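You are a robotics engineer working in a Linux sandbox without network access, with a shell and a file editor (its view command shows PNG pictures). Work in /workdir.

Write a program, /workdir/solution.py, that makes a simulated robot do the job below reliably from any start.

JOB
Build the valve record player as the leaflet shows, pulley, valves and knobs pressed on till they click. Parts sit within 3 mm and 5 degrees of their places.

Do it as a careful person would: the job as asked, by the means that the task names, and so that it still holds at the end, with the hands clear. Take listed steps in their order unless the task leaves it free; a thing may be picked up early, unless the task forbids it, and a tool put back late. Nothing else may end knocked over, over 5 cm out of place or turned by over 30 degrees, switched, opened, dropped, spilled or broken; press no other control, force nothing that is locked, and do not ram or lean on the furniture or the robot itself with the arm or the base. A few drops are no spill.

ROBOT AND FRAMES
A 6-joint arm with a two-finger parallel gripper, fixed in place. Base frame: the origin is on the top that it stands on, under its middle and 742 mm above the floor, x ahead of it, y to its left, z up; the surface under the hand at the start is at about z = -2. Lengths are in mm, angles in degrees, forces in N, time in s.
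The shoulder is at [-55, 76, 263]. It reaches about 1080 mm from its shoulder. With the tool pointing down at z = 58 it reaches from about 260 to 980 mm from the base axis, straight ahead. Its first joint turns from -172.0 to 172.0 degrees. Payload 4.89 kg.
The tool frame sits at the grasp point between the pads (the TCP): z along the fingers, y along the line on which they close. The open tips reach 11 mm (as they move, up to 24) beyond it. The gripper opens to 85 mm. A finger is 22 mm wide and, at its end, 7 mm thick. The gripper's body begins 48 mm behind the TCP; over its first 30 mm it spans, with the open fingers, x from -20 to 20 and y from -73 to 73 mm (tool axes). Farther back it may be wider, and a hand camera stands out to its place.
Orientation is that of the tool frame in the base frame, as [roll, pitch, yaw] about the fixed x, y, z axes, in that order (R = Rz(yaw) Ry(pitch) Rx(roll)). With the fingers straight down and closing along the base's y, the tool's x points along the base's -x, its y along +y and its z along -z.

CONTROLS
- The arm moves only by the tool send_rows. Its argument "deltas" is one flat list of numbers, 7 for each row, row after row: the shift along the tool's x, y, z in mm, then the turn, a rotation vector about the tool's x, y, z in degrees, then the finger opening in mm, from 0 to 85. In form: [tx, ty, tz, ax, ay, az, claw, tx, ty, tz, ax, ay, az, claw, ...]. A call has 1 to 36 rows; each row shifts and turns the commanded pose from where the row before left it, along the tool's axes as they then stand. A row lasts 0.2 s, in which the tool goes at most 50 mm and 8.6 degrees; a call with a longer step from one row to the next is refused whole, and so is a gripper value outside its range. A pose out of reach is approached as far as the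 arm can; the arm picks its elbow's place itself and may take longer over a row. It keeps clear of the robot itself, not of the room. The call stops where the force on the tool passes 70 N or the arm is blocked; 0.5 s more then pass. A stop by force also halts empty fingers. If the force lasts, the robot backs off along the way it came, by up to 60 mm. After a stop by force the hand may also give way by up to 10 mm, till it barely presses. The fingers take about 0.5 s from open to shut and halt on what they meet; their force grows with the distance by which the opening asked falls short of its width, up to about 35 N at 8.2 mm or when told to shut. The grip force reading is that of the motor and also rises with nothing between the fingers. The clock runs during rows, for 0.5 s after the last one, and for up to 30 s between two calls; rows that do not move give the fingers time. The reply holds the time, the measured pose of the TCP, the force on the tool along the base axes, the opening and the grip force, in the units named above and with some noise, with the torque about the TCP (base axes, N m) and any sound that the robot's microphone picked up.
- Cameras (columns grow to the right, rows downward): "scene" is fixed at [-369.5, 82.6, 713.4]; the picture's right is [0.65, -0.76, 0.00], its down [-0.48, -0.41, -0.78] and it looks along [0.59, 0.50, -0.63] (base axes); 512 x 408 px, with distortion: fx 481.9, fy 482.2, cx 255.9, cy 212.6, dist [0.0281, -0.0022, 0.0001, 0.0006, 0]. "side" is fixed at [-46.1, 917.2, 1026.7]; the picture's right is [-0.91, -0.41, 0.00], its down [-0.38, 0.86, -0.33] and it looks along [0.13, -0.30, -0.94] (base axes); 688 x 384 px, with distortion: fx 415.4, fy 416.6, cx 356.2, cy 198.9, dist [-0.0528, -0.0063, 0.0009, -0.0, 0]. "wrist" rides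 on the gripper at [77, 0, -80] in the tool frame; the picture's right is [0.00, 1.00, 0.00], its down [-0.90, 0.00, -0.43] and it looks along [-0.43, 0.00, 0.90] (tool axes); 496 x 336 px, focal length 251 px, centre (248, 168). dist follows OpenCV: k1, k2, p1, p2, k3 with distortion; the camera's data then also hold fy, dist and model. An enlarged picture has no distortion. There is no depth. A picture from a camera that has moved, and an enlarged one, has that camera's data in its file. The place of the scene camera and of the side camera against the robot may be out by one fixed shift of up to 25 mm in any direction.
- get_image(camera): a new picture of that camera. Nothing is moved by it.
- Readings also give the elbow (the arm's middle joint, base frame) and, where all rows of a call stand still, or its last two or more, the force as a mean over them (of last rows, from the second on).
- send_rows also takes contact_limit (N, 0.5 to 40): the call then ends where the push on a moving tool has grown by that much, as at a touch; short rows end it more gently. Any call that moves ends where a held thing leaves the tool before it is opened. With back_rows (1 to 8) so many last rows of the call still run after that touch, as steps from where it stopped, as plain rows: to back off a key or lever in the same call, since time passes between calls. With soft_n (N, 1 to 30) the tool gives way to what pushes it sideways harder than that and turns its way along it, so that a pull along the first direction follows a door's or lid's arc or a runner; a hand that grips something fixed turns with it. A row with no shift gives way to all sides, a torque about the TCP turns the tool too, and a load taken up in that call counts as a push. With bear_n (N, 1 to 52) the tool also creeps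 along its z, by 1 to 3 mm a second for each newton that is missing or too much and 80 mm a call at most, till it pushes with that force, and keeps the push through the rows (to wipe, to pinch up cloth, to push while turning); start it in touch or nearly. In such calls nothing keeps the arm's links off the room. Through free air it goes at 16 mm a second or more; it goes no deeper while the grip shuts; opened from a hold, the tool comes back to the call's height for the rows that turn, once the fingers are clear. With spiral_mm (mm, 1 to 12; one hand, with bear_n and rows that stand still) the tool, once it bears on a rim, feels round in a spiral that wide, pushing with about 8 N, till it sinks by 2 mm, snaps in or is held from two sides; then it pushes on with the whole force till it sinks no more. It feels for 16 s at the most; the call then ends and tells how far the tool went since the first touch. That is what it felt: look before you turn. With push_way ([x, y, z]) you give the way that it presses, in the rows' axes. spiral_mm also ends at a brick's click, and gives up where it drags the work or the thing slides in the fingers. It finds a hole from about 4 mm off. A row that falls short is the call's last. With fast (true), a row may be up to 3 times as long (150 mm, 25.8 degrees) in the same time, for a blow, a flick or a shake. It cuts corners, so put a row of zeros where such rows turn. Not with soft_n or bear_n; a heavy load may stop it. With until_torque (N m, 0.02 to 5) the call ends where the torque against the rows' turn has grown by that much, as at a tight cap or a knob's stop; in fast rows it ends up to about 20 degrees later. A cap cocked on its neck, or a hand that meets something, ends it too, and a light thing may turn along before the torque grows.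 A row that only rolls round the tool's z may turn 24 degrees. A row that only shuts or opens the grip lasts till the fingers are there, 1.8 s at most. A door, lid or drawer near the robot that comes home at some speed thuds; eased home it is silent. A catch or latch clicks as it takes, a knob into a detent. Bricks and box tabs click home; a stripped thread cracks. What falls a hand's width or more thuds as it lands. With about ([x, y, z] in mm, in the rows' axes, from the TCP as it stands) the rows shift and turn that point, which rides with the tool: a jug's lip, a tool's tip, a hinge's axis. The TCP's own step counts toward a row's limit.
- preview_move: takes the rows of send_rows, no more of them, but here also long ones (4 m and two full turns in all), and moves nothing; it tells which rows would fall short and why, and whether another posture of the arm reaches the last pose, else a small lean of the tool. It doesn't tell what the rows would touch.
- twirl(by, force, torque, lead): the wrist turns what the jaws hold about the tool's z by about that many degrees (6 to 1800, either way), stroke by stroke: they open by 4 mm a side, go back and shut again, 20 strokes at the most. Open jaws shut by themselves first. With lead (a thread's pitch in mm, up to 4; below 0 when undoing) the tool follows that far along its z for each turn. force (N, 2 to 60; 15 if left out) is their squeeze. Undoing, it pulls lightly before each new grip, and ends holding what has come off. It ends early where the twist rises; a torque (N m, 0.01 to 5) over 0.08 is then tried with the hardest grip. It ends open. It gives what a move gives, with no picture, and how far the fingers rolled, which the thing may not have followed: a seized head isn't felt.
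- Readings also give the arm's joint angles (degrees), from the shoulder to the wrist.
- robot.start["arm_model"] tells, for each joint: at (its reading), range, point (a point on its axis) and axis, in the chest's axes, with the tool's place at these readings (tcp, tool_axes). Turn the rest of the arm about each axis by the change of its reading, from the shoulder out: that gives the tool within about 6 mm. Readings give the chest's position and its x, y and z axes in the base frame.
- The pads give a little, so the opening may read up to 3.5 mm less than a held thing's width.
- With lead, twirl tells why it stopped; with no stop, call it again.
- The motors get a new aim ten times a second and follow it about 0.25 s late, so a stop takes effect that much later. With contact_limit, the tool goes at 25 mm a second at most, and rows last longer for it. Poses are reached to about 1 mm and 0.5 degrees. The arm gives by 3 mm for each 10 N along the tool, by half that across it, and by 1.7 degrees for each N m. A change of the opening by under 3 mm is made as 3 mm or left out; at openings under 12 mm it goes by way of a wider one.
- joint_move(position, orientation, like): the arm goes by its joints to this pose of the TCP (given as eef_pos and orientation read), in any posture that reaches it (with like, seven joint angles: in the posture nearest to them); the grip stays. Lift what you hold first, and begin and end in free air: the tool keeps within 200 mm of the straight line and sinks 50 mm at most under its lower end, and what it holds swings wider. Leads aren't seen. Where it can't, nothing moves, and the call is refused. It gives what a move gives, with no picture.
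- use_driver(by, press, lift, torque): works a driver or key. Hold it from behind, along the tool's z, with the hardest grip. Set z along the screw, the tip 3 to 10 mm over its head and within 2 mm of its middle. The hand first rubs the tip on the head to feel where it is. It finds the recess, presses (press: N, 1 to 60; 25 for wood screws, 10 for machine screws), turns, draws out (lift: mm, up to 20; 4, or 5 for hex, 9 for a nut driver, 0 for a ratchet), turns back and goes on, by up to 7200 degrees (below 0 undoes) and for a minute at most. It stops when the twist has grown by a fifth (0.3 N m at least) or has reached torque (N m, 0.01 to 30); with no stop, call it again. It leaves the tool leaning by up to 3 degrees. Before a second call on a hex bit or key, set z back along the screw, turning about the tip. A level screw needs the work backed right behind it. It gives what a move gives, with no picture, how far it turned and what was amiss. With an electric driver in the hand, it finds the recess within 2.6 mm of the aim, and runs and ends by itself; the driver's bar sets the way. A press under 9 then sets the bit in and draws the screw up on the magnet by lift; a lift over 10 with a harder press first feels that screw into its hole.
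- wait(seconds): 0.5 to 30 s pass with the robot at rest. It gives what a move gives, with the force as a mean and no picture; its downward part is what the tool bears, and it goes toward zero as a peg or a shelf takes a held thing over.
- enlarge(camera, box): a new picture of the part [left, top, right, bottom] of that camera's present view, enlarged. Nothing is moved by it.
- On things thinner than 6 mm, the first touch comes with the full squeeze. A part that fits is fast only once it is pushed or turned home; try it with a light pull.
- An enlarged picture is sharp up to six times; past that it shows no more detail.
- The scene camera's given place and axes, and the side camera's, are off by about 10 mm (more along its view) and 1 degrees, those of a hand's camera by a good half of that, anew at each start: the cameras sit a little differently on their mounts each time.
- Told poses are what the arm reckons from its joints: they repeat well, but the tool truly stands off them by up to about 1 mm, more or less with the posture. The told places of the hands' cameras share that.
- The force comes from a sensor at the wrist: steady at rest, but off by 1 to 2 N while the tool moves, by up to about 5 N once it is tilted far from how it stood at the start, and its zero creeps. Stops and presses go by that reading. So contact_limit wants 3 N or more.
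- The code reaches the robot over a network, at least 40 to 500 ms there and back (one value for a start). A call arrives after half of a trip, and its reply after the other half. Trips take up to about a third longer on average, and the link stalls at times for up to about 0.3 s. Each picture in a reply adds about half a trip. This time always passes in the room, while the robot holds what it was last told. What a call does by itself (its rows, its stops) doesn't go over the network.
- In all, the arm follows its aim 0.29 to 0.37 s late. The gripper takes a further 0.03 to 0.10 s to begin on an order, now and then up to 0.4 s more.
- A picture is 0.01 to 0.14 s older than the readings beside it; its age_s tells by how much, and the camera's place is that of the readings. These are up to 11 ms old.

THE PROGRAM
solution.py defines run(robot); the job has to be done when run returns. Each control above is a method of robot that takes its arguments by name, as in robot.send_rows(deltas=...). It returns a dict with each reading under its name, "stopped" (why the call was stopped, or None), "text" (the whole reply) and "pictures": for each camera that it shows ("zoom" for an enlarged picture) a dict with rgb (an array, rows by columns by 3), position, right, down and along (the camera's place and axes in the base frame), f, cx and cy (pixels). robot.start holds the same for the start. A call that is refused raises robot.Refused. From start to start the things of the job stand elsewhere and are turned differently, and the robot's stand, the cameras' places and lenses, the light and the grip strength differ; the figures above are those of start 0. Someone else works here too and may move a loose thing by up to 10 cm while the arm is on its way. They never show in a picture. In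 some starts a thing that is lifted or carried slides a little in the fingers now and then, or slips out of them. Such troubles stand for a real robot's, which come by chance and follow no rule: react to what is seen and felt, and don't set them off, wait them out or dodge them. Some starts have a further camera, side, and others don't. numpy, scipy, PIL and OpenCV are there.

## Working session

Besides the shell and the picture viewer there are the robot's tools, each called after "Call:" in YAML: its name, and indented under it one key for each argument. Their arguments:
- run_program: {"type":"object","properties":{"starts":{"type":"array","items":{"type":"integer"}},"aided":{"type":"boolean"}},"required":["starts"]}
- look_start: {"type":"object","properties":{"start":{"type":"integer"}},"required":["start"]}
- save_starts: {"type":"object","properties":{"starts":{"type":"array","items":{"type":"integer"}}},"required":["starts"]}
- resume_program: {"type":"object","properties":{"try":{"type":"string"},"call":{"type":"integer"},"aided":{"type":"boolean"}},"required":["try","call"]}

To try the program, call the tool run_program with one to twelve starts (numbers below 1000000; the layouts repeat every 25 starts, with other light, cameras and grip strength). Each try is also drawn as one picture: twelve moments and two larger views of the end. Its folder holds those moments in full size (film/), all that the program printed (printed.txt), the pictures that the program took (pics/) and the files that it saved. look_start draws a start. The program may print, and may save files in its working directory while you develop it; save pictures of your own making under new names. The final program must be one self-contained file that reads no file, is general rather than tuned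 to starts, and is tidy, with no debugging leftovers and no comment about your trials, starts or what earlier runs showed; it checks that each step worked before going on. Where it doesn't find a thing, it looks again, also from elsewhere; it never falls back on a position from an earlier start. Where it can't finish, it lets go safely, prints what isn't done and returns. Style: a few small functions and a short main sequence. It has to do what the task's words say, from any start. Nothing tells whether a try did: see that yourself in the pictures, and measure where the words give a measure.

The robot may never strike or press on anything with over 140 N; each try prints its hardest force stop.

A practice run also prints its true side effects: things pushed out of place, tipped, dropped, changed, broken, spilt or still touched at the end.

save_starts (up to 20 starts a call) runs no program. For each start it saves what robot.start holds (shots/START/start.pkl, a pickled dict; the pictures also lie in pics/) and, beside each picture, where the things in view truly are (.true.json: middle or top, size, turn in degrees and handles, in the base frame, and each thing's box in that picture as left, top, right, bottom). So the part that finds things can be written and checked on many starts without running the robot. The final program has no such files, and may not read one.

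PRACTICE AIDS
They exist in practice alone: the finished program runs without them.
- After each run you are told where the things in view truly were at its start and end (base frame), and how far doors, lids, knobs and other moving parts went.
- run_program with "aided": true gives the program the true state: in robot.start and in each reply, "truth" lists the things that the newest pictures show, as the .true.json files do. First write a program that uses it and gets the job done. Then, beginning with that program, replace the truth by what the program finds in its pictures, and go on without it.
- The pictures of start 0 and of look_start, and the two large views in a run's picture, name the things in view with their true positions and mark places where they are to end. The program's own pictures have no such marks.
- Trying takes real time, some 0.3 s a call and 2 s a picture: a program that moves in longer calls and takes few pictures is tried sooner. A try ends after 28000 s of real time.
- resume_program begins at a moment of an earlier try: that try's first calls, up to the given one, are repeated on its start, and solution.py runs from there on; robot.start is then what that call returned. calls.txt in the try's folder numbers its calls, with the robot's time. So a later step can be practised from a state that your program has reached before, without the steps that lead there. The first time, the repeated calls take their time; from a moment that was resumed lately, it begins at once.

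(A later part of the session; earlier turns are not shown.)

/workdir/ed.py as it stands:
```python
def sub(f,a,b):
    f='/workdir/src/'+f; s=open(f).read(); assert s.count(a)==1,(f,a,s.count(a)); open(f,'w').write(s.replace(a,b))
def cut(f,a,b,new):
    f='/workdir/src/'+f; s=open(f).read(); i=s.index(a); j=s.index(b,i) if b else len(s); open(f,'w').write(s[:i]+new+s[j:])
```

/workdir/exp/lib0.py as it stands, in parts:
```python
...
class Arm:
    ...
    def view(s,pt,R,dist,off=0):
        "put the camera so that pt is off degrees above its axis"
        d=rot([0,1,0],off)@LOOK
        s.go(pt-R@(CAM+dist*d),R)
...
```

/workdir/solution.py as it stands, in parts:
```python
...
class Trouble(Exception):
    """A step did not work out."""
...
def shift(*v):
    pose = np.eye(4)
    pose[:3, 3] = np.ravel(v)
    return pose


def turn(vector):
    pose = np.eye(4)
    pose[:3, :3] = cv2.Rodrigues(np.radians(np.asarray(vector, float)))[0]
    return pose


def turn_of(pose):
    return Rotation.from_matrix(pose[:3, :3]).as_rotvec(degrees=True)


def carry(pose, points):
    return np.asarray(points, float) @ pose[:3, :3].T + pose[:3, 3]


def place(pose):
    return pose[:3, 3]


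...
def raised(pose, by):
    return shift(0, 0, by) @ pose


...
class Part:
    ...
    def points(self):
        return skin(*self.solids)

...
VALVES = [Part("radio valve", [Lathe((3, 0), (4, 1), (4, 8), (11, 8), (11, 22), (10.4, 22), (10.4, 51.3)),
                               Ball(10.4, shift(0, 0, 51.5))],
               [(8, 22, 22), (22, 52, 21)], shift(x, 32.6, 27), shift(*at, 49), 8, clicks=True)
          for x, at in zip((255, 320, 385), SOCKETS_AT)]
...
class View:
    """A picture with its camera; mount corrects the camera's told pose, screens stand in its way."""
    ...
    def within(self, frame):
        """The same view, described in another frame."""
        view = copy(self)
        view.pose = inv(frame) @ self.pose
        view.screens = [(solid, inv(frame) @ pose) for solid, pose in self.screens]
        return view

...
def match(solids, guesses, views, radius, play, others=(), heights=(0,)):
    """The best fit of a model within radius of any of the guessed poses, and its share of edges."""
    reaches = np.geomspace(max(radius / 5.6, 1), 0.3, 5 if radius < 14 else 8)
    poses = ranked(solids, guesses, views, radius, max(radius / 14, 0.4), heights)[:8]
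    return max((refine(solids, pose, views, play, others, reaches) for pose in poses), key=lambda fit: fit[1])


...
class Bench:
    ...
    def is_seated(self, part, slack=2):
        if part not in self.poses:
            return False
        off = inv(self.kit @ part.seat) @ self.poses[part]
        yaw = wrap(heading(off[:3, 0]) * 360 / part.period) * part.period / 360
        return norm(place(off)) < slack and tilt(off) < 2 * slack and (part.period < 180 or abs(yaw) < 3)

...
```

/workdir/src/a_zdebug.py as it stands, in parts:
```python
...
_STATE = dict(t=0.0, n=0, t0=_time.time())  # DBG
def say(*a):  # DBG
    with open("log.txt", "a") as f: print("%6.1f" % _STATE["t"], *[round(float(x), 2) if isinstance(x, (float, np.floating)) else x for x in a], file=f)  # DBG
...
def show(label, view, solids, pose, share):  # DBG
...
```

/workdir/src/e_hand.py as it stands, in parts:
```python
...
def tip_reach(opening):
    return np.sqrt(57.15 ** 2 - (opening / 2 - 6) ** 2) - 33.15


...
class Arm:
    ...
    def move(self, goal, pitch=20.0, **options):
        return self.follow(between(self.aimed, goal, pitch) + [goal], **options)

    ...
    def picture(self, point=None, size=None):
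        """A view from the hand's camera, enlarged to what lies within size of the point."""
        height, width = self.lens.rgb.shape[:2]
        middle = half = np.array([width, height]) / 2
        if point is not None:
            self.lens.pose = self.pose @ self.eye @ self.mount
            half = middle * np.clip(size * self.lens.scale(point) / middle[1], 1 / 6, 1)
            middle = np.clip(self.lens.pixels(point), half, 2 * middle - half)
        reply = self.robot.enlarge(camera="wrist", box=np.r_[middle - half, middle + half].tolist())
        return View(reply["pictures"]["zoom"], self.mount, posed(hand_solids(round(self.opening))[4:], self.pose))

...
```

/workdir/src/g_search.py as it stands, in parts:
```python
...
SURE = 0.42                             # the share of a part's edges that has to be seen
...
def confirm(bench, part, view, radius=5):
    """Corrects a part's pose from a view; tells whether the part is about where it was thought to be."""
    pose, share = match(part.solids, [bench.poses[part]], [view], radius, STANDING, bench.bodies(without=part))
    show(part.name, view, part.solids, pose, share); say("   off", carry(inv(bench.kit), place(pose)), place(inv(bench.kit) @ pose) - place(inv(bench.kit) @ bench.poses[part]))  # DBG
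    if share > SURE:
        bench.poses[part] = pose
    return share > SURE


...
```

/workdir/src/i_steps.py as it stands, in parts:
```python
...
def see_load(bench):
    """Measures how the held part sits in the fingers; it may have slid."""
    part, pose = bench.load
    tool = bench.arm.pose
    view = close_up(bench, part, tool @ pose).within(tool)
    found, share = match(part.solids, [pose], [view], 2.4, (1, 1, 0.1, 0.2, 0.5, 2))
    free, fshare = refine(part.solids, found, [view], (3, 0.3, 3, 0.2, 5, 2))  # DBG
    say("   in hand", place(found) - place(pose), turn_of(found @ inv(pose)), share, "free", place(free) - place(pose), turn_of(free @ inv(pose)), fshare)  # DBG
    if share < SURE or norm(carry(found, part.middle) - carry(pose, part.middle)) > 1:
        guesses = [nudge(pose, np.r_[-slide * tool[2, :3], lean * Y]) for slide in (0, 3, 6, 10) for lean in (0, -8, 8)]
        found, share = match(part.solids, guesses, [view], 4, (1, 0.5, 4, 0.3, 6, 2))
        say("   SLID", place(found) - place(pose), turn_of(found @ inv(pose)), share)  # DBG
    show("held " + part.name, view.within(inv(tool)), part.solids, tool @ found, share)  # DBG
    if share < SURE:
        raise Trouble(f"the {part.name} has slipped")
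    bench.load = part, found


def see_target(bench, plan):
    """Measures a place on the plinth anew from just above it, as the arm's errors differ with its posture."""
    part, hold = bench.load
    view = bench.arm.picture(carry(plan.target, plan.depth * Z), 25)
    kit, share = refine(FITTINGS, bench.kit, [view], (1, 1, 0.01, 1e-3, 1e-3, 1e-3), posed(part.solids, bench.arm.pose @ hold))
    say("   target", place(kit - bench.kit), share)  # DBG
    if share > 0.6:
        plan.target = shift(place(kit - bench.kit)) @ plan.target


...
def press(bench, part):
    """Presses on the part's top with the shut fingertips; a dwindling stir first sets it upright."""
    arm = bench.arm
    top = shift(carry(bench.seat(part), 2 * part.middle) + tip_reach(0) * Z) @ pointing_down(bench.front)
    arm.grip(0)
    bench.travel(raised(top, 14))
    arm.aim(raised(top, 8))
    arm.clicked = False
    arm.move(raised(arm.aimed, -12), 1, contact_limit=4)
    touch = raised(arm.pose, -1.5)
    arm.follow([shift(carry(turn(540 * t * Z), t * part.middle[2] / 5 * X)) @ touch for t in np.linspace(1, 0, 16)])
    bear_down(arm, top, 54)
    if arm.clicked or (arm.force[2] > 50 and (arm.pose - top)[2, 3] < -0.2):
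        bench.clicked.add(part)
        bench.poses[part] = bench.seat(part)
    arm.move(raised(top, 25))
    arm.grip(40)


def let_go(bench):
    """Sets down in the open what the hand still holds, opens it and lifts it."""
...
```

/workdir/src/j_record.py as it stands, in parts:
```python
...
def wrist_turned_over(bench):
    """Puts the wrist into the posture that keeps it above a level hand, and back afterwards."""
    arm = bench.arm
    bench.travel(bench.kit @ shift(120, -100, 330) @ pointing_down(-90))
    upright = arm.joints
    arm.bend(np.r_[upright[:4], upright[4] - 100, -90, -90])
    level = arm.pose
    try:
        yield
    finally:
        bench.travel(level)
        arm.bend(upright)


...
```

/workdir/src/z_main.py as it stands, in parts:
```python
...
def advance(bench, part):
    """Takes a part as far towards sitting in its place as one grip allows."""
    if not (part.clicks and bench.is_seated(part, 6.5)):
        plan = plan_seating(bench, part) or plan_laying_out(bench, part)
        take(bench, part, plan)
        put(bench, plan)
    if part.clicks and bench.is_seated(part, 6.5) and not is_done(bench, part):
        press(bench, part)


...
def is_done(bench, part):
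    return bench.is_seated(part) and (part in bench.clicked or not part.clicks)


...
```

View /workdir/v/a.png

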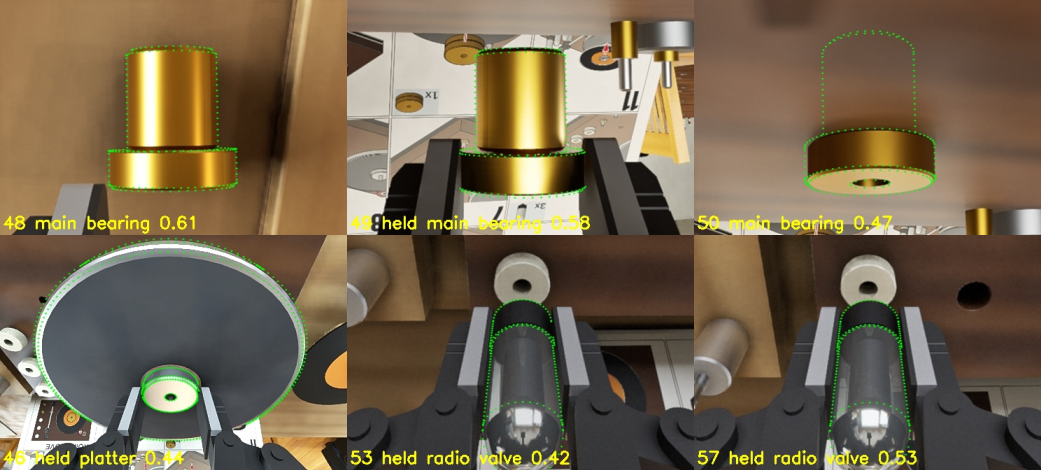

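```bash
cd /workdir && grep -h -B2 "held platter" runs/02[01]*/log.txt | grep "in hand\|SLID" | tr -s ' ' | cut -c1-140; echo; grep -h -B2 "held tone" runs/021*/log.txt | grep "in hand\|SLID" | tr -s ' ' | cut -c1-140; echo;  grep -A1 -B1 "SLID" runs/021*/log.txt | grep -v "^--" | sed 's/runs.021_//; s/.log.txt.//' | tr -s ' ' | paste - - - | grep -v "tone" | awk -F'\t' '{print substr($1,1,85) " | " substr($2,13) " | " substr($3,21,22)}'
```

```text
 563.4 in hand [0.39 0.52 0. ] [-0.02 -0.02 -0. ] 0.52 free [0.04 0.44 0.33] [-0.02 -0.24 -0. ] 0.57
 537.5 in hand [-0.05 -0.34 0. ] [ 0. -0.09 -0.02] 0.61 free [-0.17 -0.34 0.14] [ 0.01 -0.51 -0.06] 0.63
 495.2 in hand [0.64 0.38 0. ] [ 0.01 -0.02 -0.18] 0.44 free [0. 0.35 0.78] [ 0.02 -0.3 -0.56] 0.67
 779.4 in hand [ 0.43 0.01 -0. ] [ 0.02 0.02 -0.17] 0.5 free [-0.13 0.11 0.57] [ 0.01 -0.29 -0.08] 0.62
 404.8 in hand [-0.04 0.68 -0. ] [ 0.01 -0.09 0.01] 0.61 free [-0.08 0.65 -0.21] [ 0.01 -0.46 0.01] 0.62
 722.5 in hand [ 0.44 -0.75 0. ] [-0.02 -0.13 -0.01] 0.63 free [ 0.42 -0.71 -0.01] [-0.03 -0.51 -0.02] 0.64
 437.1 in hand [-0.01 -0.6 -0. ] [-0. -0.01 0.03] 0.56 free [ 0.13 -0.58 0.28] [ 0. 0.64 -0.03] 0.59
 523.2 in hand [-0.12 0. -0. ] [-0.01 -0.05 0.09] 0.57 free [-0.21 0.04 -0.21] [-0.02 -0.51 0.18] 0.58
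 571.0 in hand [ 0.02 -0.18 0. ] [ 0.01 -0.09 -0.12] 0.59 free [-0.05 -0.19 0. ] [ 0.01 -0.41 -0.19] 0.61
 458.2 in hand [0.3 1.06 0. ] [ 0. -0.08 -0.02] 0.55 free [0.05 1. 0.33] [ 0.01 -0.6 -0.18] 0.63
 458.2 SLID [-0.83 0.99 2.71] [ 0.03 0.19 -0.26] 0.64

 828.5 in hand [-0.46 0.45 0. ] [ 0. -0.03 0.12] 0.8 free [-0.81 0.45 0.28] [-0. -0.59 0.08] 0.8
1097.6 in hand [ 0.3 -0.82 -0. ] [ 0. -0.01 -0.62] 0.8 free [ 0.02 -0.77 0.19] [ 0.01 -0.41 -0.71] 0.82
1097.6 SLID [-2.46 -1.06 2.68] [ 0.01 0.93 -0.51] 0.78
 771.9 in hand [ 0.28 -0.06 -0. ] [-0. 0.01 -0.04] 0.71 free [ 0.01 -0.07 0.12] [-0. 0.37 -0.04] 0.72
1037.3 in hand [-0.19 -0.38 -0. ] [-0. -0.01 -0.75] 0.75 free [-0.51 -0.38 -0.02] [ 0. -0.67 -0.75] 0.74
1037.3 SLID [-2.81 -0.31 2.2 ] [ 0. 0.51 -0.77] 0.79
 733.7 in hand [-0.03 -0.93 0. ] [ 0. -0. -0.7] 0.74 free [-0.22 -0.9 0.2 ] [ 0. -0.08 -0.74] 0.74
 733.7 SLID [-2.06 -1.07 2.02] [ 0.01 0.64 -0.58] 0.72
 790.2 in hand [-0.17 -0.72 -0. ] [-0. -0.01 -1.03] 0.74 free [-0.44 -0.69 0.02] [ 0. -0.37 -1.05] 0.73
 790.2 SLID [-2.79 -0.67 2.42] [ 0.01 0.84 -0.99] 0.76
 897.0 in hand [ 0.32 0.2 -0. ] [ 0. -0.01 -0.31] 0.71 free [ 0.11 0.21 -0.05] [ 0. -0.83 -0.38] 0.72
 786.6 in hand [-0.02 0.45 -0. ] [ 0. 0.01 -0.06] 0.84 free [ 0.46 0.46 -0.5 ] [ 0. 0.33 -0.09] 0.84

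start10 279.8 in hand [0.65 0.95 0.01] [ 0. -0.03 0.12] 0.67 free [-0.11 0.92 1.08] [ | 8 SLID [0.63 0.82 1.53] [0. 1.84 0.08] 0.88 | 3 held main bearing 0.
start10 716.7 in hand [-0.23 1.05 0. ] [-0.01 -0.03 -0. ] 0.79 free [-0.7 1.02 0.53]  | 7 SLID [-0.4 1.05 0.17] [-0.03 -0.16 -0. ] 0.79 | 2 held control knob 0.
start13 267.4 in hand [ 1.43 0.82 -0. ] [0. 0.01 0.01] 0.58 free [0.03 0.82 1.65] [0. | 4 SLID [0.98 0.82 2.12] [0. 2.9 0.12] 0.84 | 8 held main bearing 0.
start13 557.9 in hand [-0.27 1.15 -0. ] [0.02 0.01 0. ] 0.57 free [-0.6 1.12 -0.1 ] [ | 9 SLID [-0.21 1.14 -0.36] [ 0.03 -0.37 0.01] 0.54 | 4 held radio valve 0.5
start15 623.1 in hand [ 2.48 -1.68 0. ] [ 0.01 -0.05 0. ] 0.41 free [ 1.9 -1.68 0.28] | 1 SLID [-0.35 -0.86 5.58] [-0.02 -0.31 -0. ] 0.68 | 5 held spindle hub 0.6
start15 998.9 in hand [2.2 0.16 0.01] [-0. -0.05 -0. ] 0.77 free [1.63 0.22 0.55] [-0 | 9 SLID [1.8 0.28 0.48] [-0.05 -0.02 -0. ] 0.81 | 5 held arm pillar 0.81
start151072.2 in hand [-0.59 -1.58 0.01] [ 0.02 -0.01 0. ] 0.79 free [-1.49 -1.57 0.8 | 2 SLID [-1.13 -1.58 0.51] [ 0.03 -0.41 0.01] 0.9 | 1 held counterweight 0
start16 355.0 in hand [ 1.01 -0.6 0. ] [-0. 0.02 -0.17] 0.61 free [ 0.83 -0.6 0.16] [ | 0 SLID [ 1.03 -0.49 0.15] [-0.02 0.16 -0.42] 0.61 | 5 held spindle hub 0.6
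start17 758.4 in hand [ 1.16 -0.03 0. ] [-0. -0.06 0.1 ] 0.47 free [0.5 0.02 0.39] [- | 4 SLID [-1.59 0.3 2.43] [-0.01 -1.16 0.34] 0.66 | 6 held arm pillar 0.66
start17 823.0 in hand [ 0.46 -1.13 0. ] [0.01 0.05 0. ] 0.74 free [-0.54 -1.03 1.07]  | 0 SLID [-1.73 -0.84 2.35] [-0.02 -1.36 -0.01] 0.83 | 2 held counterweight 0
start17 903.4 in hand [ 2.09 -1.12 0. ] [ 0.01 0.03 -0. ] 0.4 free [ 1.91 -1.12 0.44] | 4 SLID [-0.38 -0.06 3.59] [-0.01 0.02 0. ] 0.86 | 8 held record weight 0
start21 868.4 in hand [0.56 1.04 0. ] [-0. -0.05 -0.23] 0.89 free [0.23 1.05 0.28] [- | 4 SLID [0.41 0.94 0.18] [-0. -0.07 -0.12] 0.88 | 5 held arm pillar 0.88
start3 222.0 in hand [0.69 1.35 0. ] [ 0.04 0.04 -0.01] 0.84 free [0.6 1.35 0.21] [ 0 |  SLID [0.69 1.31 0.14] [ 0.1 0.22 -0.02] 0.84 |  held drive motor 0.84
start3 458.2 in hand [0.3 1.06 0. ] [ 0. -0.08 -0.02] 0.55 free [0.05 1. 0.33] [ 0.01 |  SLID [-0.83 0.99 2.71] [ 0.03 0.19 -0.26] 0.64 |  held platter 0.64 rea
start3 537.0 in hand [-0.89 0.71 -0. ] [-0. 0. -0.] 0.63 free [-0.89 0.7 -0.09] [-0.0 |  SLID [-0.87 0.73 -0.03] [-0.02 0.02 -0. ] 0.63 |  held radio valve 0.63
```

```bash
cd /workdir && cat > t.py <<'EOF'
from ed import *
cut('i_steps.py','    free, fshare = refine','def see_target','''    say("   in hand", place(found) - place(pose), turn_of(found @ inv(pose)), share, "true", true_off(part, tool @ pose, tool))  # DBG
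    if share < 0.7 or norm(place(found - pose)) > 1:
        pads = shift((tip_reach(bench.arm.opening) - 8) * Z)
        guesses = [shift(-slide * tool[2, :3]) @ pads @ turn(lean * Y) @ inv(pads) @ pose
                   for slide in range(0, 13, 2) for lean in (0, -6, 6, -12, 12)]
        slid = match(part.solids, guesses, [view], 3.2, (1, 0.5, 3, 0.3, 5, 2))
        if slid[1] > share + 0.07:
            found, share = slid
            say("   SLID", place(found) - place(pose), turn_of(found @ inv(pose)), share)  # DBG
    show("held " + part.name, view.within(inv(tool)), part.solids, tool @ found, share)  # DBG
    if share < 0.7 * SURE:
        raise Trouble(f"the {part.name} has slipped")
    bench.load = part, found


''')
sub('i_steps.py','''    arm.clicked = False
    arm.move(raised(arm.aimed, -12)''','''    arm.clicked = part in bench.clicked
    arm.move(raised(arm.aimed, -12)''')
sub('z_main.py','''    if part.clicks and bench.is_seated(part, 6.5) and not is_done(bench, part):
''','''    if part.clicks and bench.is_seated(part, 6.5) and (part in VALVES or not is_done(bench, part)):
''')
sub('j_record.py','''    finally:
''','''    finally:
        if bench.load:
            let_go(bench)
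''')
sub('e_hand.py','''        return View(reply["pictures"]["zoom"]''','''        _STATE["truth"] = reply.get("truth", [])  # DBG
        return View(reply["pictures"]["zoom"]''')
sub('g_search.py','''place(inv(bench.kit) @ bench.poses[part]))  # DBG''','''place(inv(bench.kit) @ bench.poses[part]), "true", true_off(part, pose, bench.kit))  # DBG''')
open('src/a_zdebug.py','a').write('''def true_off(part, pose, frame):  # DBG
    c = carry(pose, (part.points.min(0) + part.points.max(0)) / 2); ts = [t for t in _STATE.get("truth", []) if t["name"] == part.name.replace("record", "vinyl single").replace("vinyl single w", "record w")]  # DBG
    if ts: t = min(ts, key=lambda t: norm(t["centre"] - c)); return "(%.1f %.1f %.1f) tilt %s" % (*(frame[:3, :3].T @ (t["centre"] - c)), t["tilt"])  # DBG
''')
EOF
python3 t.py && cat src/*.py > solution.py && python3 -c "import solution"
```

```text
(no output)
```

Call:
run_program:
  starts: [1,2,4,5,6,7,8,11,14,15,18,19]
  aided: true

```text
start 1: the program ran to its end; ended at 1252 s after 1017 calls; force stops 0; side effects: none; picture: runs/025_start1/film.png
truly, at the start (base frame, mm): main bearing middle [335.0, 379.0, 13.0], turned 83.0 degrees; spindle hub middle [373.0, 333.0, 43.0], turned 147.0 degrees; drive motor middle [329.0, 219.0, 60.0], turned -130.0 degrees; vinyl single middle [869.0, 505.0, 48.0], turned -130.0 degrees; idler wheel middle [424.0, 225.0, 41.0], turned -130.0 degrees; arm pillar middle [586.0, 91.0, 49.0], turned -130.0 degrees; platter middle [724.0, 625.0, 34.0], turned -130.0 degrees; record weight middle [395.0, 80.0, 45.0], turned -130.0 degrees; tone arm middle [515.0, 429.0, 29.0], turned -40.0 degrees; arm rest middle [544.0, 41.0, 50.0], turned -130.0 degrees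; counterweight middle [503.0, -9.0, 42.0], turned -130.0 degrees; motor pulley middle [287.0, 169.0, 41.0], turned -130.0 degrees; radio valve middle [532.0, 135.0, 58.0], turned -130.0 degrees; radio valve middle [490.0, 85.0, 58.0], turned -130.0 degrees; radio valve middle [449.0, 35.0, 58.0], turned -130.0 degrees; control knob middle [478.0, 180.0, 43.0], turned -130.0 degrees
truly, at the end (base frame, mm): main bearing middle [670.0, 353.0, 40.0], turned 69.0 degrees; spindle hub middle [670.0, 353.0, 65.0], turned 136.0 degrees; drive motor middle [793.0, 366.0, 48.0], turned -100.0 degrees; vinyl single middle [671.0, 353.0, 77.0], turned -124.0 degrees; idler wheel middle [771.0, 353.0, 67.0], turned -78.0 degrees; arm pillar middle [644.0, 216.0, 61.0], turned -70.0 degrees; platter middle [671.0, 353.0, 74.0], turned -131.0 degrees; record weight middle [670.0, 352.0, 88.0], turned -130.0 degrees; tone arm middle [597.0, 254.0, 87.0], turned -130.0 degrees; arm rest middle [570.0, 277.0, 61.0], turned -130.0 degrees; counterweight middle [668.0, 195.0, 90.0], turned -159.0 degrees; motor pulley middle [793.0, 366.0, 67.0], turned -114.0 degrees; radio valve middle [634.0, 156.0, 80.0], turned -125.0 degrees; radio valve middle [602.0, 183.0, 80.0], turned -126.0 degrees; radio valve middle [570.0, 210.0, 80.0], turned 147.0 degrees; control knob middle [536.0, 238.0, 58.0], turned -130.0 degrees
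Setback with the radio valve: the hand did not get there.
Setback with the counterweight: the counterweight has been moved.
The record player is built.

start 2: the program ran to its end; ended at 58 s after 31 calls; force stops 0; side effects: none; picture: runs/025_start2/film.png
truly, at the start (base frame, mm): main bearing middle [254.0, 293.0, 13.0], turned 53.0 degrees; spindle hub middle [319.0, 166.0, 45.0], turned -129.0 degrees; drive motor middle [306.0, 260.0, 60.0], turned -129.0 degrees; vinyl single middle [843.0, 552.0, 48.0], turned -129.0 degrees; idler wheel middle [401.0, 267.0, 41.0], turned -129.0 degrees; arm pillar middle [564.0, 134.0, 49.0], turned -129.0 degrees; platter middle [697.0, 670.0, 34.0], turned -129.0 degrees; record weight middle [374.0, 122.0, 45.0], turned -129.0 degrees; tone arm middle [490.0, 471.0, 29.0], turned -39.0 degrees; arm rest middle [523.0, 84.0, 50.0], turned -129.0 degrees; counterweight middle [482.0, 33.0, 42.0], turned -129.0 degrees; motor pulley middle [265.0, 210.0, 41.0], turned -129.0 degrees; radio valve middle [510.0, 179.0, 58.0], turned -129.0 degrees; radio valve middle [469.0, 128.0, 58.0], turned -129.0 degrees; radio valve middle [428.0, 78.0, 58.0], turned -129.0 degrees; control knob middle [456.0, 223.0, 43.0], turned -129.0 degrees
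truly, at the end (base frame, mm): main bearing middle [254.0, 293.0, 13.0], turned 53.0 degrees; spindle hub middle [319.0, 166.0, 45.0], turned -129.0 degrees; drive motor middle [306.0, 260.0, 60.0], turned -129.0 degrees; vinyl single middle [843.0, 552.0, 48.0], turned -129.0 degrees; idler wheel middle [401.0, 267.0, 41.0], turned -129.0 degrees; arm pillar middle [564.0, 134.0, 49.0], turned -129.0 degrees; platter middle [697.0, 670.0, 34.0], turned -129.0 degrees; record weight middle [374.0, 122.0, 45.0], turned -129.0 degrees; tone arm middle [490.0, 471.0, 29.0], turned -39.0 degrees; arm rest middle [523.0, 84.0, 50.0], turned -129.0 degrees; counterweight middle [482.0, 33.0, 42.0], turned -129.0 degrees; motor pulley middle [265.0, 210.0, 41.0], turned -129.0 degrees; radio valve middle [510.0, 179.0, 58.0], turned -129.0 degrees; radio valve middle [469.0, 128.0, 58.0], turned -129.0 degrees; radio valve middle [428.0, 78.0, 58.0], turned -129.0 degrees; control knob middle [456.0, 223.0, 43.0], turned -129.0 degrees
Stopped: the plinth is not to be made out. Not done: drive motor, main bearing, motor pulley, spindle hub, idler wheel, platter, radio valve, radio valve, radio valve, control knob, control knob, arm rest, arm pillar, tone arm, counterweight, record, record weight.

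start 4: the program ran to its end; ended at 1302 s after 1149 calls; force stops 0; side effects: none; picture: runs/025_start4/film.png
truly, at the start (base frame, mm): main bearing middle [24.0, 473.0, 22.0], turned 36.0 degrees; spindle hub middle [142.0, 271.0, 45.0], turned -86.0 degrees; drive motor middle [67.0, 331.0, 60.0], turned -86.0 degrees; vinyl single middle [263.0, 910.0, 48.0], turned -86.0 degrees; idler wheel middle [133.0, 400.0, 41.0], turned -86.0 degrees; arm pillar middle [342.0, 415.0, 49.0], turned -86.0 degrees; platter middle [75.0, 898.0, 34.0], turned -86.0 degrees; record weight middle [211.0, 275.0, 45.0], turned -86.0 degrees; tone arm middle [58.0, 611.0, 29.0], turned 4.0 degrees; arm rest middle [347.0, 350.0, 50.0], turned -86.0 degrees; counterweight middle [351.0, 285.0, 42.0], turned -86.0 degrees; motor pulley middle [72.0, 266.0, 41.0], turned -86.0 degrees; radio valve middle [272.0, 410.0, 58.0], turned -86.0 degrees; radio valve middle [277.0, 345.0, 58.0], turned -86.0 degrees; radio valve middle [281.0, 280.0, 58.0], turned -86.0 degrees; control knob middle [203.0, 405.0, 43.0], turned -86.0 degrees
truly, at the end (base frame, mm): main bearing middle [224.0, 662.0, 40.0], turned 24.0 degrees; spindle hub middle [223.0, 662.0, 65.0], turned -146.0 degrees; drive motor middle [304.0, 757.0, 48.0], turned -56.0 degrees; vinyl single middle [223.0, 663.0, 77.0], turned -80.0 degrees; idler wheel middle [296.0, 733.0, 67.0], turned -41.0 degrees; arm pillar middle [300.0, 545.0, 61.0], turned -27.0 degrees; platter middle [223.0, 663.0, 74.0], turned -86.0 degrees; record weight middle [223.0, 663.0, 88.0], turned -86.0 degrees; tone arm middle [240.0, 541.0, 87.0], turned -87.0 degrees; arm rest middle [204.0, 539.0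, 61.0], turned -86.0 degrees; counterweight middle [332.0, 546.0, 90.0], turned -86.0 degrees; motor pulley middle [304.0, 757.0, 67.0], turned -103.0 degrees; radio valve middle [334.0, 496.0, 80.0], turned -82.0 degrees; radio valve middle [293.0, 493.0, 80.0], turned -82.0 degrees; radio valve middle [250.0, 489.0, 80.0], turned -83.0 degrees; control knob middle [206.0, 486.0, 58.0], turned -86.0 degrees
The record player is built.

start 5: the program ran to its end; ended at 61 s after 31 calls; force stops 0; side effects: none; picture: runs/025_start5/film.png
truly, at the start (base frame, mm): main bearing middle [19.0, 356.0, 13.0], turned -135.0 degrees; spindle hub middle [8.0, 496.0, 34.0], turned -95.0 degrees; drive motor middle [85.0, 368.0, 60.0], turned -85.0 degrees; vinyl single middle [272.0, 950.0, 48.0], turned -85.0 degrees; idler wheel middle [150.0, 438.0, 41.0], turned -85.0 degrees; arm pillar middle [359.0, 455.0, 49.0], turned -85.0 degrees; platter middle [85.0, 935.0, 34.0], turned -85.0 degrees; record weight middle [230.0, 314.0, 45.0], turned -85.0 degrees; tone arm middle [72.0, 648.0, 29.0], turned 5.0 degrees; arm rest middle [364.0, 390.0, 50.0], turned -85.0 degrees; counterweight middle [369.0, 326.0, 42.0], turned -85.0 degrees; motor pulley middle [90.0, 303.0, 41.0], turned -85.0 degrees; radio valve middle [289.0, 450.0, 58.0], turned -85.0 degrees; radio valve middle [294.0, 385.0, 58.0], turned -85.0 degrees; radio valve middle [300.0, 320.0, 58.0], turned -85.0 degrees; control knob middle [219.0, 444.0, 43.0], turned -85.0 degrees
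truly, at the end (base frame, mm): main bearing middle [19.0, 356.0, 13.0], turned -135.0 degrees; spindle hub middle [8.0, 496.0, 34.0], turned -95.0 degrees; drive motor middle [85.0, 368.0, 60.0], turned -85.0 degrees; vinyl single middle [272.0, 950.0, 48.0], turned -85.0 degrees; idler wheel middle [150.0, 438.0, 41.0], turned -85.0 degrees; arm pillar middle [359.0, 455.0, 49.0], turned -85.0 degrees; platter middle [85.0, 935.0, 34.0], turned -85.0 degrees; record weight middle [230.0, 314.0, 45.0], turned -85.0 degrees; tone arm middle [72.0, 648.0, 29.0], turned 5.0 degrees; arm rest middle [364.0, 390.0, 50.0], turned -85.0 degrees; counterweight middle [369.0, 326.0, 42.0], turned -85.0 degrees; motor pulley middle [90.0, 303.0, 41.0], turned -85.0 degrees; radio valve middle [289.0, 450.0, 58.0], turned -85.0 degrees; radio valve middle [294.0, 385.0, 58.0], turned -85.0 degrees; radio valve middle [300.0, 320.0, 58.0], turned -85.0 degrees; control knob middle [219.0, 444.0, 43.0], turned -85.0 degrees
Stopped: the plinth is not to be made out. Not done: drive motor, main bearing, motor pulley, spindle hub, idler wheel, platter, radio valve, radio valve, radio valve, control knob, control knob, arm rest, arm pillar, tone arm, counterweight, record, record weight.

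start 6: the program ran to its end; ended at 1102 s after 1022 calls; force stops 0; side effects: none; picture: runs/025_start6/film.png
truly, at the start (base frame, mm): main bearing middle [86.0, 508.0, 22.0], turned -171.0 degrees; spindle hub middle [-32.0, 375.0, 34.0], turned 174.0 degrees; drive motor middle [57.0, 379.0, 60.0], turned -95.0 degrees; vinyl single middle [335.0, 924.0, 48.0], turned -95.0 degrees; idler wheel middle [132.0, 438.0, 41.0], turned -95.0 degrees; arm pillar middle [341.0, 422.0, 49.0], turned -95.0 degrees; platter middle [147.0, 939.0, 34.0], turned -95.0 degrees; record weight middle [191.0, 303.0, 45.0], turned -95.0 degrees; tone arm middle [89.0, 657.0, 29.0], turned -5.0 degrees; arm rest middle [336.0, 357.0, 50.0], turned -95.0 degrees; counterweight middle [331.0, 292.0, 42.0], turned -95.0 degrees; motor pulley middle [52.0, 314.0, 41.0], turned -95.0 degrees; radio valve middle [271.0, 427.0, 58.0], turned -95.0 degrees; radio valve middle [266.0, 362.0, 58.0], turned -95.0 degrees; radio valve middle [261.0, 298.0, 58.0], turned -95.0 degrees; control knob middle [202.0, 433.0, 43.0], turned -95.0 degrees
truly, at the end (base frame, mm): main bearing middle [260.0, 684.0, 40.0], turned -175.0 degrees; spindle hub middle [260.0, 684.0, 65.0], turned 169.0 degrees; drive motor middle [353.0, 765.0, 48.0], turned -64.0 degrees; vinyl single middle [261.0, 684.0, 77.0], turned -87.0 degrees; idler wheel middle [342.0, 743.0, 67.0], turned -50.0 degrees; arm pillar middle [317.0, 557.0, 61.0], turned -139.0 degrees; platter middle [260.0, 684.0, 74.0], turned -139.0 degrees; record weight middle [259.0, 684.0, 88.0], turned -95.0 degrees; tone arm middle [257.0, 562.0, 87.0], turned -94.0 degrees; arm rest middle [222.0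, 565.0, 61.0], turned -94.0 degrees; counterweight middle [348.0, 555.0, 90.0], turned -94.0 degrees; motor pulley middle [353.0, 765.0, 67.0], turned -65.0 degrees; radio valve middle [344.0, 503.0, 80.0], turned -90.0 degrees; radio valve middle [303.0, 506.0, 80.0], turned -90.0 degrees; radio valve middle [261.0, 510.0, 80.0], turned -90.0 degrees; control knob middle [216.0, 513.0, 58.0], turned -94.0 degrees
The record player is built.

start 7: the program ran to its end; ended at 782 s after 801 calls; force stops 0; side effects: none; picture: runs/025_start7/film.png
truly, at the start (base frame, mm): main bearing middle [312.0, 421.0, 13.0], turned -30.0 degrees; spindle hub middle [277.0, 190.0, 45.0], turned -134.0 degrees; drive motor middle [272.0, 286.0, 60.0], turned -134.0 degrees; vinyl single middle [832.0, 532.0, 48.0], turned -134.0 degrees; idler wheel middle [367.0, 284.0, 41.0], turned -134.0 degrees; arm pillar middle [519.0, 139.0, 49.0], turned -134.0 degrees; platter middle [696.0, 662.0, 34.0], turned -134.0 degrees; record weight middle [328.0, 142.0, 45.0], turned -134.0 degrees; tone arm middle [473.0, 481.0, 29.0], turned -44.0 degrees; arm rest middle [474.0, 92.0, 50.0], turned -134.0 degrees; counterweight middle [429.0, 45.0, 42.0], turned -134.0 degrees; motor pulley middle [227.0, 239.0, 41.0], turned -134.0 degrees; radio valve middle [469.0, 187.0, 58.0], turned -134.0 degrees; radio valve middle [424.0, 140.0, 58.0], turned -134.0 degrees; radio valve middle [379.0, 93.0, 58.0], turned -134.0 degrees; control knob middle [418.0, 236.0, 43.0], turned -134.0 degrees
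truly, at the end (base frame, mm): main bearing middle [622.0, 394.0, 40.0], turned -29.0 degrees; spindle hub middle [622.0, 394.0, 65.0], turned -134.0 degrees; drive motor middle [745.0, 397.0, 48.0], turned -104.0 degrees; vinyl single middle [622.0, 393.0, 77.0], turned -123.0 degrees; idler wheel middle [723.0, 387.0, 67.0], turned -89.0 degrees; arm pillar middle [586.0, 259.0, 61.0], turned -74.0 degrees; platter middle [622.0, 394.0, 74.0], turned -149.0 degrees; record weight middle [622.0, 394.0, 88.0], turned -134.0 degrees; tone arm middle [543.0, 301.0, 87.0], turned -134.0 degrees; arm rest middle [518.0, 325.0, 61.0], turned -134.0 degrees; counterweight middle [610.0, 237.0, 90.0], turned -134.0 degrees; motor pulley middle [745.0, 397.0, 67.0], turned -104.0 degrees; radio valve middle [572.0, 200.0, 80.0], turned -129.0 degrees; radio valve middle [542.0, 229.0, 80.0], turned -130.0 degrees; radio valve middle [512.0, 258.0, 80.0], turned -131.0 degrees; control knob middle [480.0, 289.0, 58.0], turned -135.0 degrees
The record player is built.

start 8: the program ran to its end; ended at 1733 s after 1265 calls; force stops 0; side effects: none; picture: runs/025_start8/film.png
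truly, at the start (base frame, mm): main bearing middle [277.0, 350.0, 13.0], turned -93.0 degrees; spindle hub middle [233.0, 293.0, 34.0], turned 14.0 degrees; drive motor middle [280.0, 254.0, 60.0], turned -137.0 degrees; vinyl single middle [851.0, 473.0, 48.0], turned -137.0 degrees; idler wheel middle [376.0, 248.0, 41.0], turned -137.0 degrees; arm pillar middle [520.0, 96.0, 49.0], turned -137.0 degrees; platter middle [722.0, 610.0, 34.0], turned -137.0 degrees; record weight middle [329.0, 108.0, 45.0], turned -137.0 degrees; tone arm middle [490.0, 440.0, 29.0], turned -47.0 degrees; arm rest middle [473.0, 51.0, 50.0], turned -137.0 degrees; counterweight middle [426.0, 6.0, 42.0], turned -137.0 degrees; motor pulley middle [233.0, 210.0, 41.0], turned -137.0 degrees; radio valve middle [472.0, 147.0, 58.0], turned -137.0 degrees; radio valve middle [425.0, 102.0, 58.0], turned -137.0 degrees; radio valve middle [378.0, 57.0, 58.0], turned -137.0 degrees; control knob middle [424.0, 197.0, 43.0], turned -137.0 degrees
truly, at the end (base frame, mm): main bearing middle [635.0, 345.0, 40.0], turned -93.0 degrees; spindle hub middle [635.0, 345.0, 65.0], turned 12.0 degrees; drive motor middle [759.0, 344.0, 48.0], turned -98.0 degrees; vinyl single middle [851.0, 473.0, 48.0], turned -137.0 degrees; idler wheel middle [736.0, 334.0, 67.0], turned -92.0 degrees; arm pillar middle [520.0, 96.0, 49.0], turned -137.0 degrees; platter middle [635.0, 345.0, 74.0], turned -137.0 degrees; record weight middle [330.0, 108.0, 45.0], turned -137.0 degrees; tone arm middle [491.0, 440.0, 29.0], turned -47.0 degrees; arm rest middle [473.0, 51.0, 50.0], turned -137.0 degrees; counterweight middle [426.0, 6.0, 42.0], turned -137.0 degrees; motor pulley middle [759.0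, 344.0, 67.0], turned -134.0 degrees; radio valve middle [602.0, 95.0, 9.0], turned 137.0 degrees; radio valve middle [425.0, 102.0, 58.0], turned -137.0 degrees; radio valve middle [378.0, 57.0, 58.0], turned -137.0 degrees; control knob middle [424.0, 197.0, 43.0], turned -137.0 degrees
Setback with the main bearing: the main bearing has been moved.
Setback with the radio valve: the radio valve has been moved.
Setback with the radio valve: the fingers missed the radio valve.
Setback with the radio valve: the radio valve has been moved.
Setback with the radio valve: the radio valve has been moved.
Setback with the radio valve: the radio valve has been moved.
Setback with the radio valve: the radio valve has been moved.
Setback with the radio valve: the radio valve has been moved.
Setback with the radio valve: the radio valve has been moved.
Stopped: the radio valve will not go home. Not done: radio valve, radio valve, radio valve, control knob, control knob, arm rest, arm pillar, tone arm, counterweight, record, record weight.

start 11: the program ran to its end; ended at 902 s after 933 calls; force stops 0; side effects: none; picture: runs/025_start11/film.png
truly, at the start (base frame, mm): main bearing middle [339.0, 396.0, 22.0], turned 65.0 degrees; spindle hub middle [300.0, 185.0, 45.0], turned -130.0 degrees; drive motor middle [287.0, 279.0, 60.0], turned -130.0 degrees; vinyl single middle [828.0, 565.0, 48.0], turned -130.0 degrees; idler wheel middle [383.0, 285.0, 41.0], turned -130.0 degrees; arm pillar middle [544.0, 151.0, 49.0], turned -130.0 degrees; platter middle [684.0, 685.0, 34.0], turned -130.0 degrees; record weight middle [354.0, 140.0, 45.0], turned -130.0 degrees; tone arm middle [474.0, 488.0, 29.0], turned -40.0 degrees; arm rest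 middle [503.0, 101.0, 50.0], turned -130.0 degrees; counterweight middle [461.0, 51.0, 42.0], turned -130.0 degrees; motor pulley middle [246.0, 229.0, 41.0], turned -130.0 degrees; radio valve middle [490.0, 195.0, 58.0], turned -130.0 degrees; radio valve middle [449.0, 145.0, 58.0], turned -130.0 degrees; radio valve middle [407.0, 95.0, 58.0], turned -130.0 degrees; control knob middle [437.0, 240.0, 43.0], turned -130.0 degrees
truly, at the end (base frame, mm): main bearing middle [628.0, 411.0, 40.0], turned 58.0 degrees; spindle hub middle [628.0, 412.0, 65.0], turned -129.0 degrees; drive motor middle [751.0, 425.0, 48.0], turned -100.0 degrees; vinyl single middle [628.0, 411.0, 77.0], turned -127.0 degrees; idler wheel middle [730.0, 412.0, 67.0], turned -85.0 degrees; arm pillar middle [603.0, 275.0, 61.0], turned -70.0 degrees; platter middle [629.0, 411.0, 74.0], turned -175.0 degrees; record weight middle [628.0, 412.0, 88.0], turned -130.0 degrees; tone arm middle [556.0, 313.0, 87.0], turned -129.0 degrees; arm rest middle [529.0, 336.0, 61.0], turned -130.0 degrees; counterweight middle [628.0, 254.0, 90.0], turned -130.0 degrees; motor pulley middle [751.0, 425.0, 67.0], turned -100.0 degrees; radio valve middle [593.0, 215.0, 80.0], turned -126.0 degrees; radio valve middle [561.0, 242.0, 80.0], turned -126.0 degrees; radio valve middle [529.0, 268.0, 80.0], turned -125.0 degrees; control knob middle [494.0, 297.0, 58.0], turned -130.0 degrees
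The record player is built.

start 14: the program ran to its end; ended at 837 s after 688 calls; force stops 0; side effects: none; picture: runs/025_start14/film.png
truly, at the start (base frame, mm): main bearing middle [23.0, 387.0, 13.0], turned -177.0 degrees; spindle hub middle [156.0, 307.0, 45.0], turned -86.0 degrees; drive motor middle [82.0, 367.0, 60.0], turned -86.0 degrees; vinyl single middle [277.0, 947.0, 48.0], turned -86.0 degrees; idler wheel middle [147.0, 437.0, 41.0], turned -86.0 degrees; arm pillar middle [357.0, 451.0, 49.0], turned -86.0 degrees; platter middle [90.0, 934.0, 34.0], turned -86.0 degrees; record weight middle [226.0, 312.0, 45.0], turned -86.0 degrees; tone arm middle [73.0, 648.0, 29.0], turned 4.0 degrees; arm rest middle [361.0, 386.0, 50.0], turned -86.0 degrees; counterweight middle [366.0, 322.0, 42.0], turned -86.0 degrees; motor pulley middle [86.0, 303.0, 41.0], turned -86.0 degrees; radio valve middle [287.0, 447.0, 58.0], turned -86.0 degrees; radio valve middle [291.0, 382.0, 58.0], turned -86.0 degrees; radio valve middle [296.0, 317.0, 58.0], turned -86.0 degrees; control knob middle [217.0, 442.0, 43.0], turned -86.0 degrees
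truly, at the end (base frame, mm): main bearing middle [238.0, 699.0, 40.0], turned 171.0 degrees; spindle hub middle [238.0, 699.0, 65.0], turned -87.0 degrees; drive motor middle [318.0, 793.0, 48.0], turned -54.0 degrees; vinyl single middle [238.0, 699.0, 77.0], turned -80.0 degrees; idler wheel middle [311.0, 769.0, 67.0], turned -41.0 degrees; arm pillar middle [313.0, 582.0, 61.0], turned -25.0 degrees; platter middle [238.0, 699.0, 74.0], turned -161.0 degrees; record weight middle [237.0, 699.0, 88.0], turned -86.0 degrees; tone arm middle [252.0, 577.0, 87.0], turned -86.0 degrees; arm rest middle [218.0, 575.0, 61.0], turned -86.0 degrees; counterweight middle [344.0, 584.0, 90.0], turned -86.0 degrees; motor pulley middle [318.0, 793.0, 67.0], turned -56.0 degrees; radio valve middle [348.0, 532.0, 80.0], turned -83.0 degrees; radio valve middle [306.0, 529.0, 80.0], turned -82.0 degrees; radio valve middle [264.0, 526.0, 80.0], turned -83.0 degrees; control knob middle [220.0, 523.0, 58.0], turned -86.0 degrees
The record player is built.

start 15: the program ran to its end; ended at 1424 s after 1187 calls; force stops 0; side effects: none; picture: runs/025_start15/film.png
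truly, at the start (base frame, mm): main bearing middle [97.0, 443.0, 22.0], turned -67.0 degrees; spindle hub middle [22.0, 420.0, 34.0], turned 9.0 degrees; drive motor middle [72.0, 310.0, 60.0], turned -94.0 degrees; vinyl single middle [348.0, 856.0, 48.0], turned -94.0 degrees; idler wheel middle [146.0, 370.0, 41.0], turned -94.0 degrees; arm pillar middle [356.0, 354.0, 49.0], turned -94.0 degrees; platter middle [161.0, 870.0, 34.0], turned -94.0 degrees; record weight middle [206.0, 235.0, 45.0], turned -94.0 degrees; tone arm middle [103.0, 589.0, 29.0], turned -4.0 degrees; arm rest middle [351.0, 289.0, 50.0], turned -94.0 degrees; counterweight middle [346.0, 224.0, 42.0], turned -94.0 degrees; motor pulley middle [67.0, 246.0, 41.0], turned -94.0 degrees; radio valve middle [286.0, 359.0, 58.0], turned -94.0 degrees; radio valve middle [281.0, 294.0, 58.0], turned -94.0 degrees; radio valve middle [276.0, 229.0, 58.0], turned -94.0 degrees; control knob middle [216.0, 364.0, 43.0], turned -94.0 degrees
truly, at the end (base frame, mm): main bearing middle [274.0, 617.0, 40.0], turned -73.0 degrees; spindle hub middle [275.0, 617.0, 65.0], turned 4.0 degrees; drive motor middle [367.0, 698.0, 48.0], turned -65.0 degrees; vinyl single middle [275.0, 617.0, 77.0], turned -92.0 degrees; idler wheel middle [357.0, 675.0, 67.0], turned -57.0 degrees; arm pillar middle [332.0, 489.0, 61.0], turned -35.0 degrees; platter middle [275.0, 617.0, 74.0], turned -95.0 degrees; record weight middle [275.0, 617.0, 88.0], turned -94.0 degrees; tone arm middle [271.0, 494.0, 87.0], turned -94.0 degrees; arm rest middle [236.0, 497.0, 61.0], turned -94.0 degrees; counterweight middle [363.0, 487.0, 90.0], turned -94.0 degrees; motor pulley middle [367.0, 698.0, 67.0], turned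 -49.0 degrees; radio valve middle [359.0, 435.0, 80.0], turned -91.0 degrees; radio valve middle [317.0, 438.0, 80.0], turned -91.0 degrees; radio valve middle [276.0, 442.0, 80.0], turned -91.0 degrees; control knob middle [231.0, 445.0, 58.0], turned -94.0 degrees
Setback with the record: the hand did not get there.
The record player is built.

start 18: the program ran to its end; ended at 863 s after 858 calls; force stops 0; side effects: none; picture: runs/025_start18/film.png
truly, at the start (base frame, mm): main bearing middle [23.0, 512.0, 13.0], turned -140.0 degrees; spindle hub middle [103.0, 486.0, 43.0], turned -103.0 degrees; drive motor middle [83.0, 349.0, 60.0], turned -91.0 degrees; vinyl single middle [327.0, 909.0, 48.0], turned -91.0 degrees; idler wheel middle [154.0, 412.0, 41.0], turned -91.0 degrees; arm pillar middle [364.0, 409.0, 49.0], turned -91.0 degrees; platter middle [139.0, 913.0, 34.0], turned -91.0 degrees; record weight middle [222.0, 281.0, 45.0], turned -91.0 degrees; tone arm middle [98.0, 628.0, 29.0], turned -1.0 degrees; arm rest middle [363.0, 344.0, 50.0], turned -91.0 degrees; counterweight middle [362.0, 279.0, 42.0], turned -91.0 degrees; motor pulley middle [82.0, 284.0, 41.0], turned -91.0 degrees; radio valve middle [294.0, 410.0, 58.0], turned -91.0 degrees; radio valve middle [293.0, 345.0, 58.0], turned -91.0 degrees; radio valve middle [292.0, 280.0, 58.0], turned -91.0 degrees; control knob middle [224.0, 411.0, 43.0], turned -91.0 degrees
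truly, at the end (base frame, mm): main bearing middle [267.0, 666.0, 40.0], turned -141.0 degrees; spindle hub middle [266.0, 666.0, 65.0], turned -105.0 degrees; drive motor middle [355.0, 752.0, 48.0], turned -61.0 degrees; vinyl single middle [266.0, 666.0, 77.0], turned -86.0 degrees; idler wheel middle [346.0, 730.0, 67.0], turned -46.0 degrees; arm pillar middle [332.0, 543.0, 61.0], turned -135.0 degrees; platter middle [266.0, 666.0, 74.0], turned -106.0 degrees; record weight middle [266.0, 666.0, 88.0], turned -91.0 degrees; tone arm middle [271.0, 543.0, 87.0], turned -90.0 degrees; arm rest middle [237.0, 544.0, 61.0], turned -91.0 degrees; counterweight middle [363.0, 542.0, 90.0], turned -91.0 degrees; motor pulley middle [355.0, 752.0, 67.0], turned -62.0 degrees; radio valve middle [362.0, 490.0, 80.0], turned -87.0 degrees; radio valve middle [320.0, 490.0, 80.0], turned -88.0 degrees; radio valve middle [279.0, 492.0, 80.0], turned -86.0 degrees; control knob middle [234.0, 492.0, 58.0], turned -92.0 degrees
The record player is built.

start 19: the program ran to its end; ended at 827 s after 740 calls; force stops 0; side effects: none; picture: runs/025_start19/film.png
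truly, at the start (base frame, mm): main bearing middle [383.0, 261.0, 10.0], turned 35.0 degrees; spindle hub middle [357.0, 62.0, 45.0], turned -139.0 degrees; drive motor middle [360.0, 157.0, 60.0], turned -139.0 degrees; vinyl single middle [941.0, 350.0, 48.0], turned -139.0 degrees; idler wheel middle [455.0, 147.0, 41.0], turned -139.0 degrees; arm pillar middle [592.0, -12.0, 49.0], turned -139.0 degrees; platter middle [818.0, 492.0, 34.0], turned -139.0 degrees; record weight middle [403.0, 9.0, 45.0], turned -139.0 degrees; tone arm middle [578.0, 333.0, 29.0], turned -49.0 degrees; arm rest middle [543.0, -55.0, 50.0], turned -139.0 degrees; counterweight middle [494.0, -97.0, 42.0], turned -139.0 degrees; motor pulley middle [311.0, 115.0, 41.0], turned -139.0 degrees; radio valve middle [547.0, 41.0, 58.0], turned -139.0 degrees; radio valve middle [498.0, -2.0, 58.0], turned -139.0 degrees; radio valve middle [448.0, -44.0, 58.0], turned -139.0 degrees; control knob middle [501.0, 94.0, 43.0], turned -139.0 degrees
truly, at the end (base frame, mm): main bearing middle [718.0, 232.0, 40.0], turned 28.0 degrees; spindle hub middle [718.0, 232.0, 65.0], turned -139.0 degrees; drive motor middle [842.0, 224.0, 48.0], turned -109.0 degrees; vinyl single middle [718.0, 232.0, 77.0], turned -130.0 degrees; idler wheel middle [819.0, 216.0, 67.0], turned -94.0 degrees; arm pillar middle [671.0, 101.0, 61.0], turned -79.0 degrees; platter middle [718.0, 232.0, 74.0], turned -139.0 degrees; record weight middle [717.0, 232.0, 88.0], turned -139.0 degrees; tone arm middle [632.0, 146.0, 87.0], turned -139.0 degrees; arm rest middle [608.0, 173.0, 61.0], turned -139.0 degrees; counterweight middle [692.0, 77.0, 90.0], turned -139.0 degrees; motor pulley middle [842.0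, 224.0, 67.0], turned -109.0 degrees; radio valve middle [652.0, 44.0, 80.0], turned -136.0 degrees; radio valve middle [625.0, 75.0, 80.0], turned -130.0 degrees; radio valve middle [597.0, 107.0, 80.0], turned -132.0 degrees; control knob middle [568.0, 141.0, 58.0], turned -139.0 degrees
The record player is built.
```

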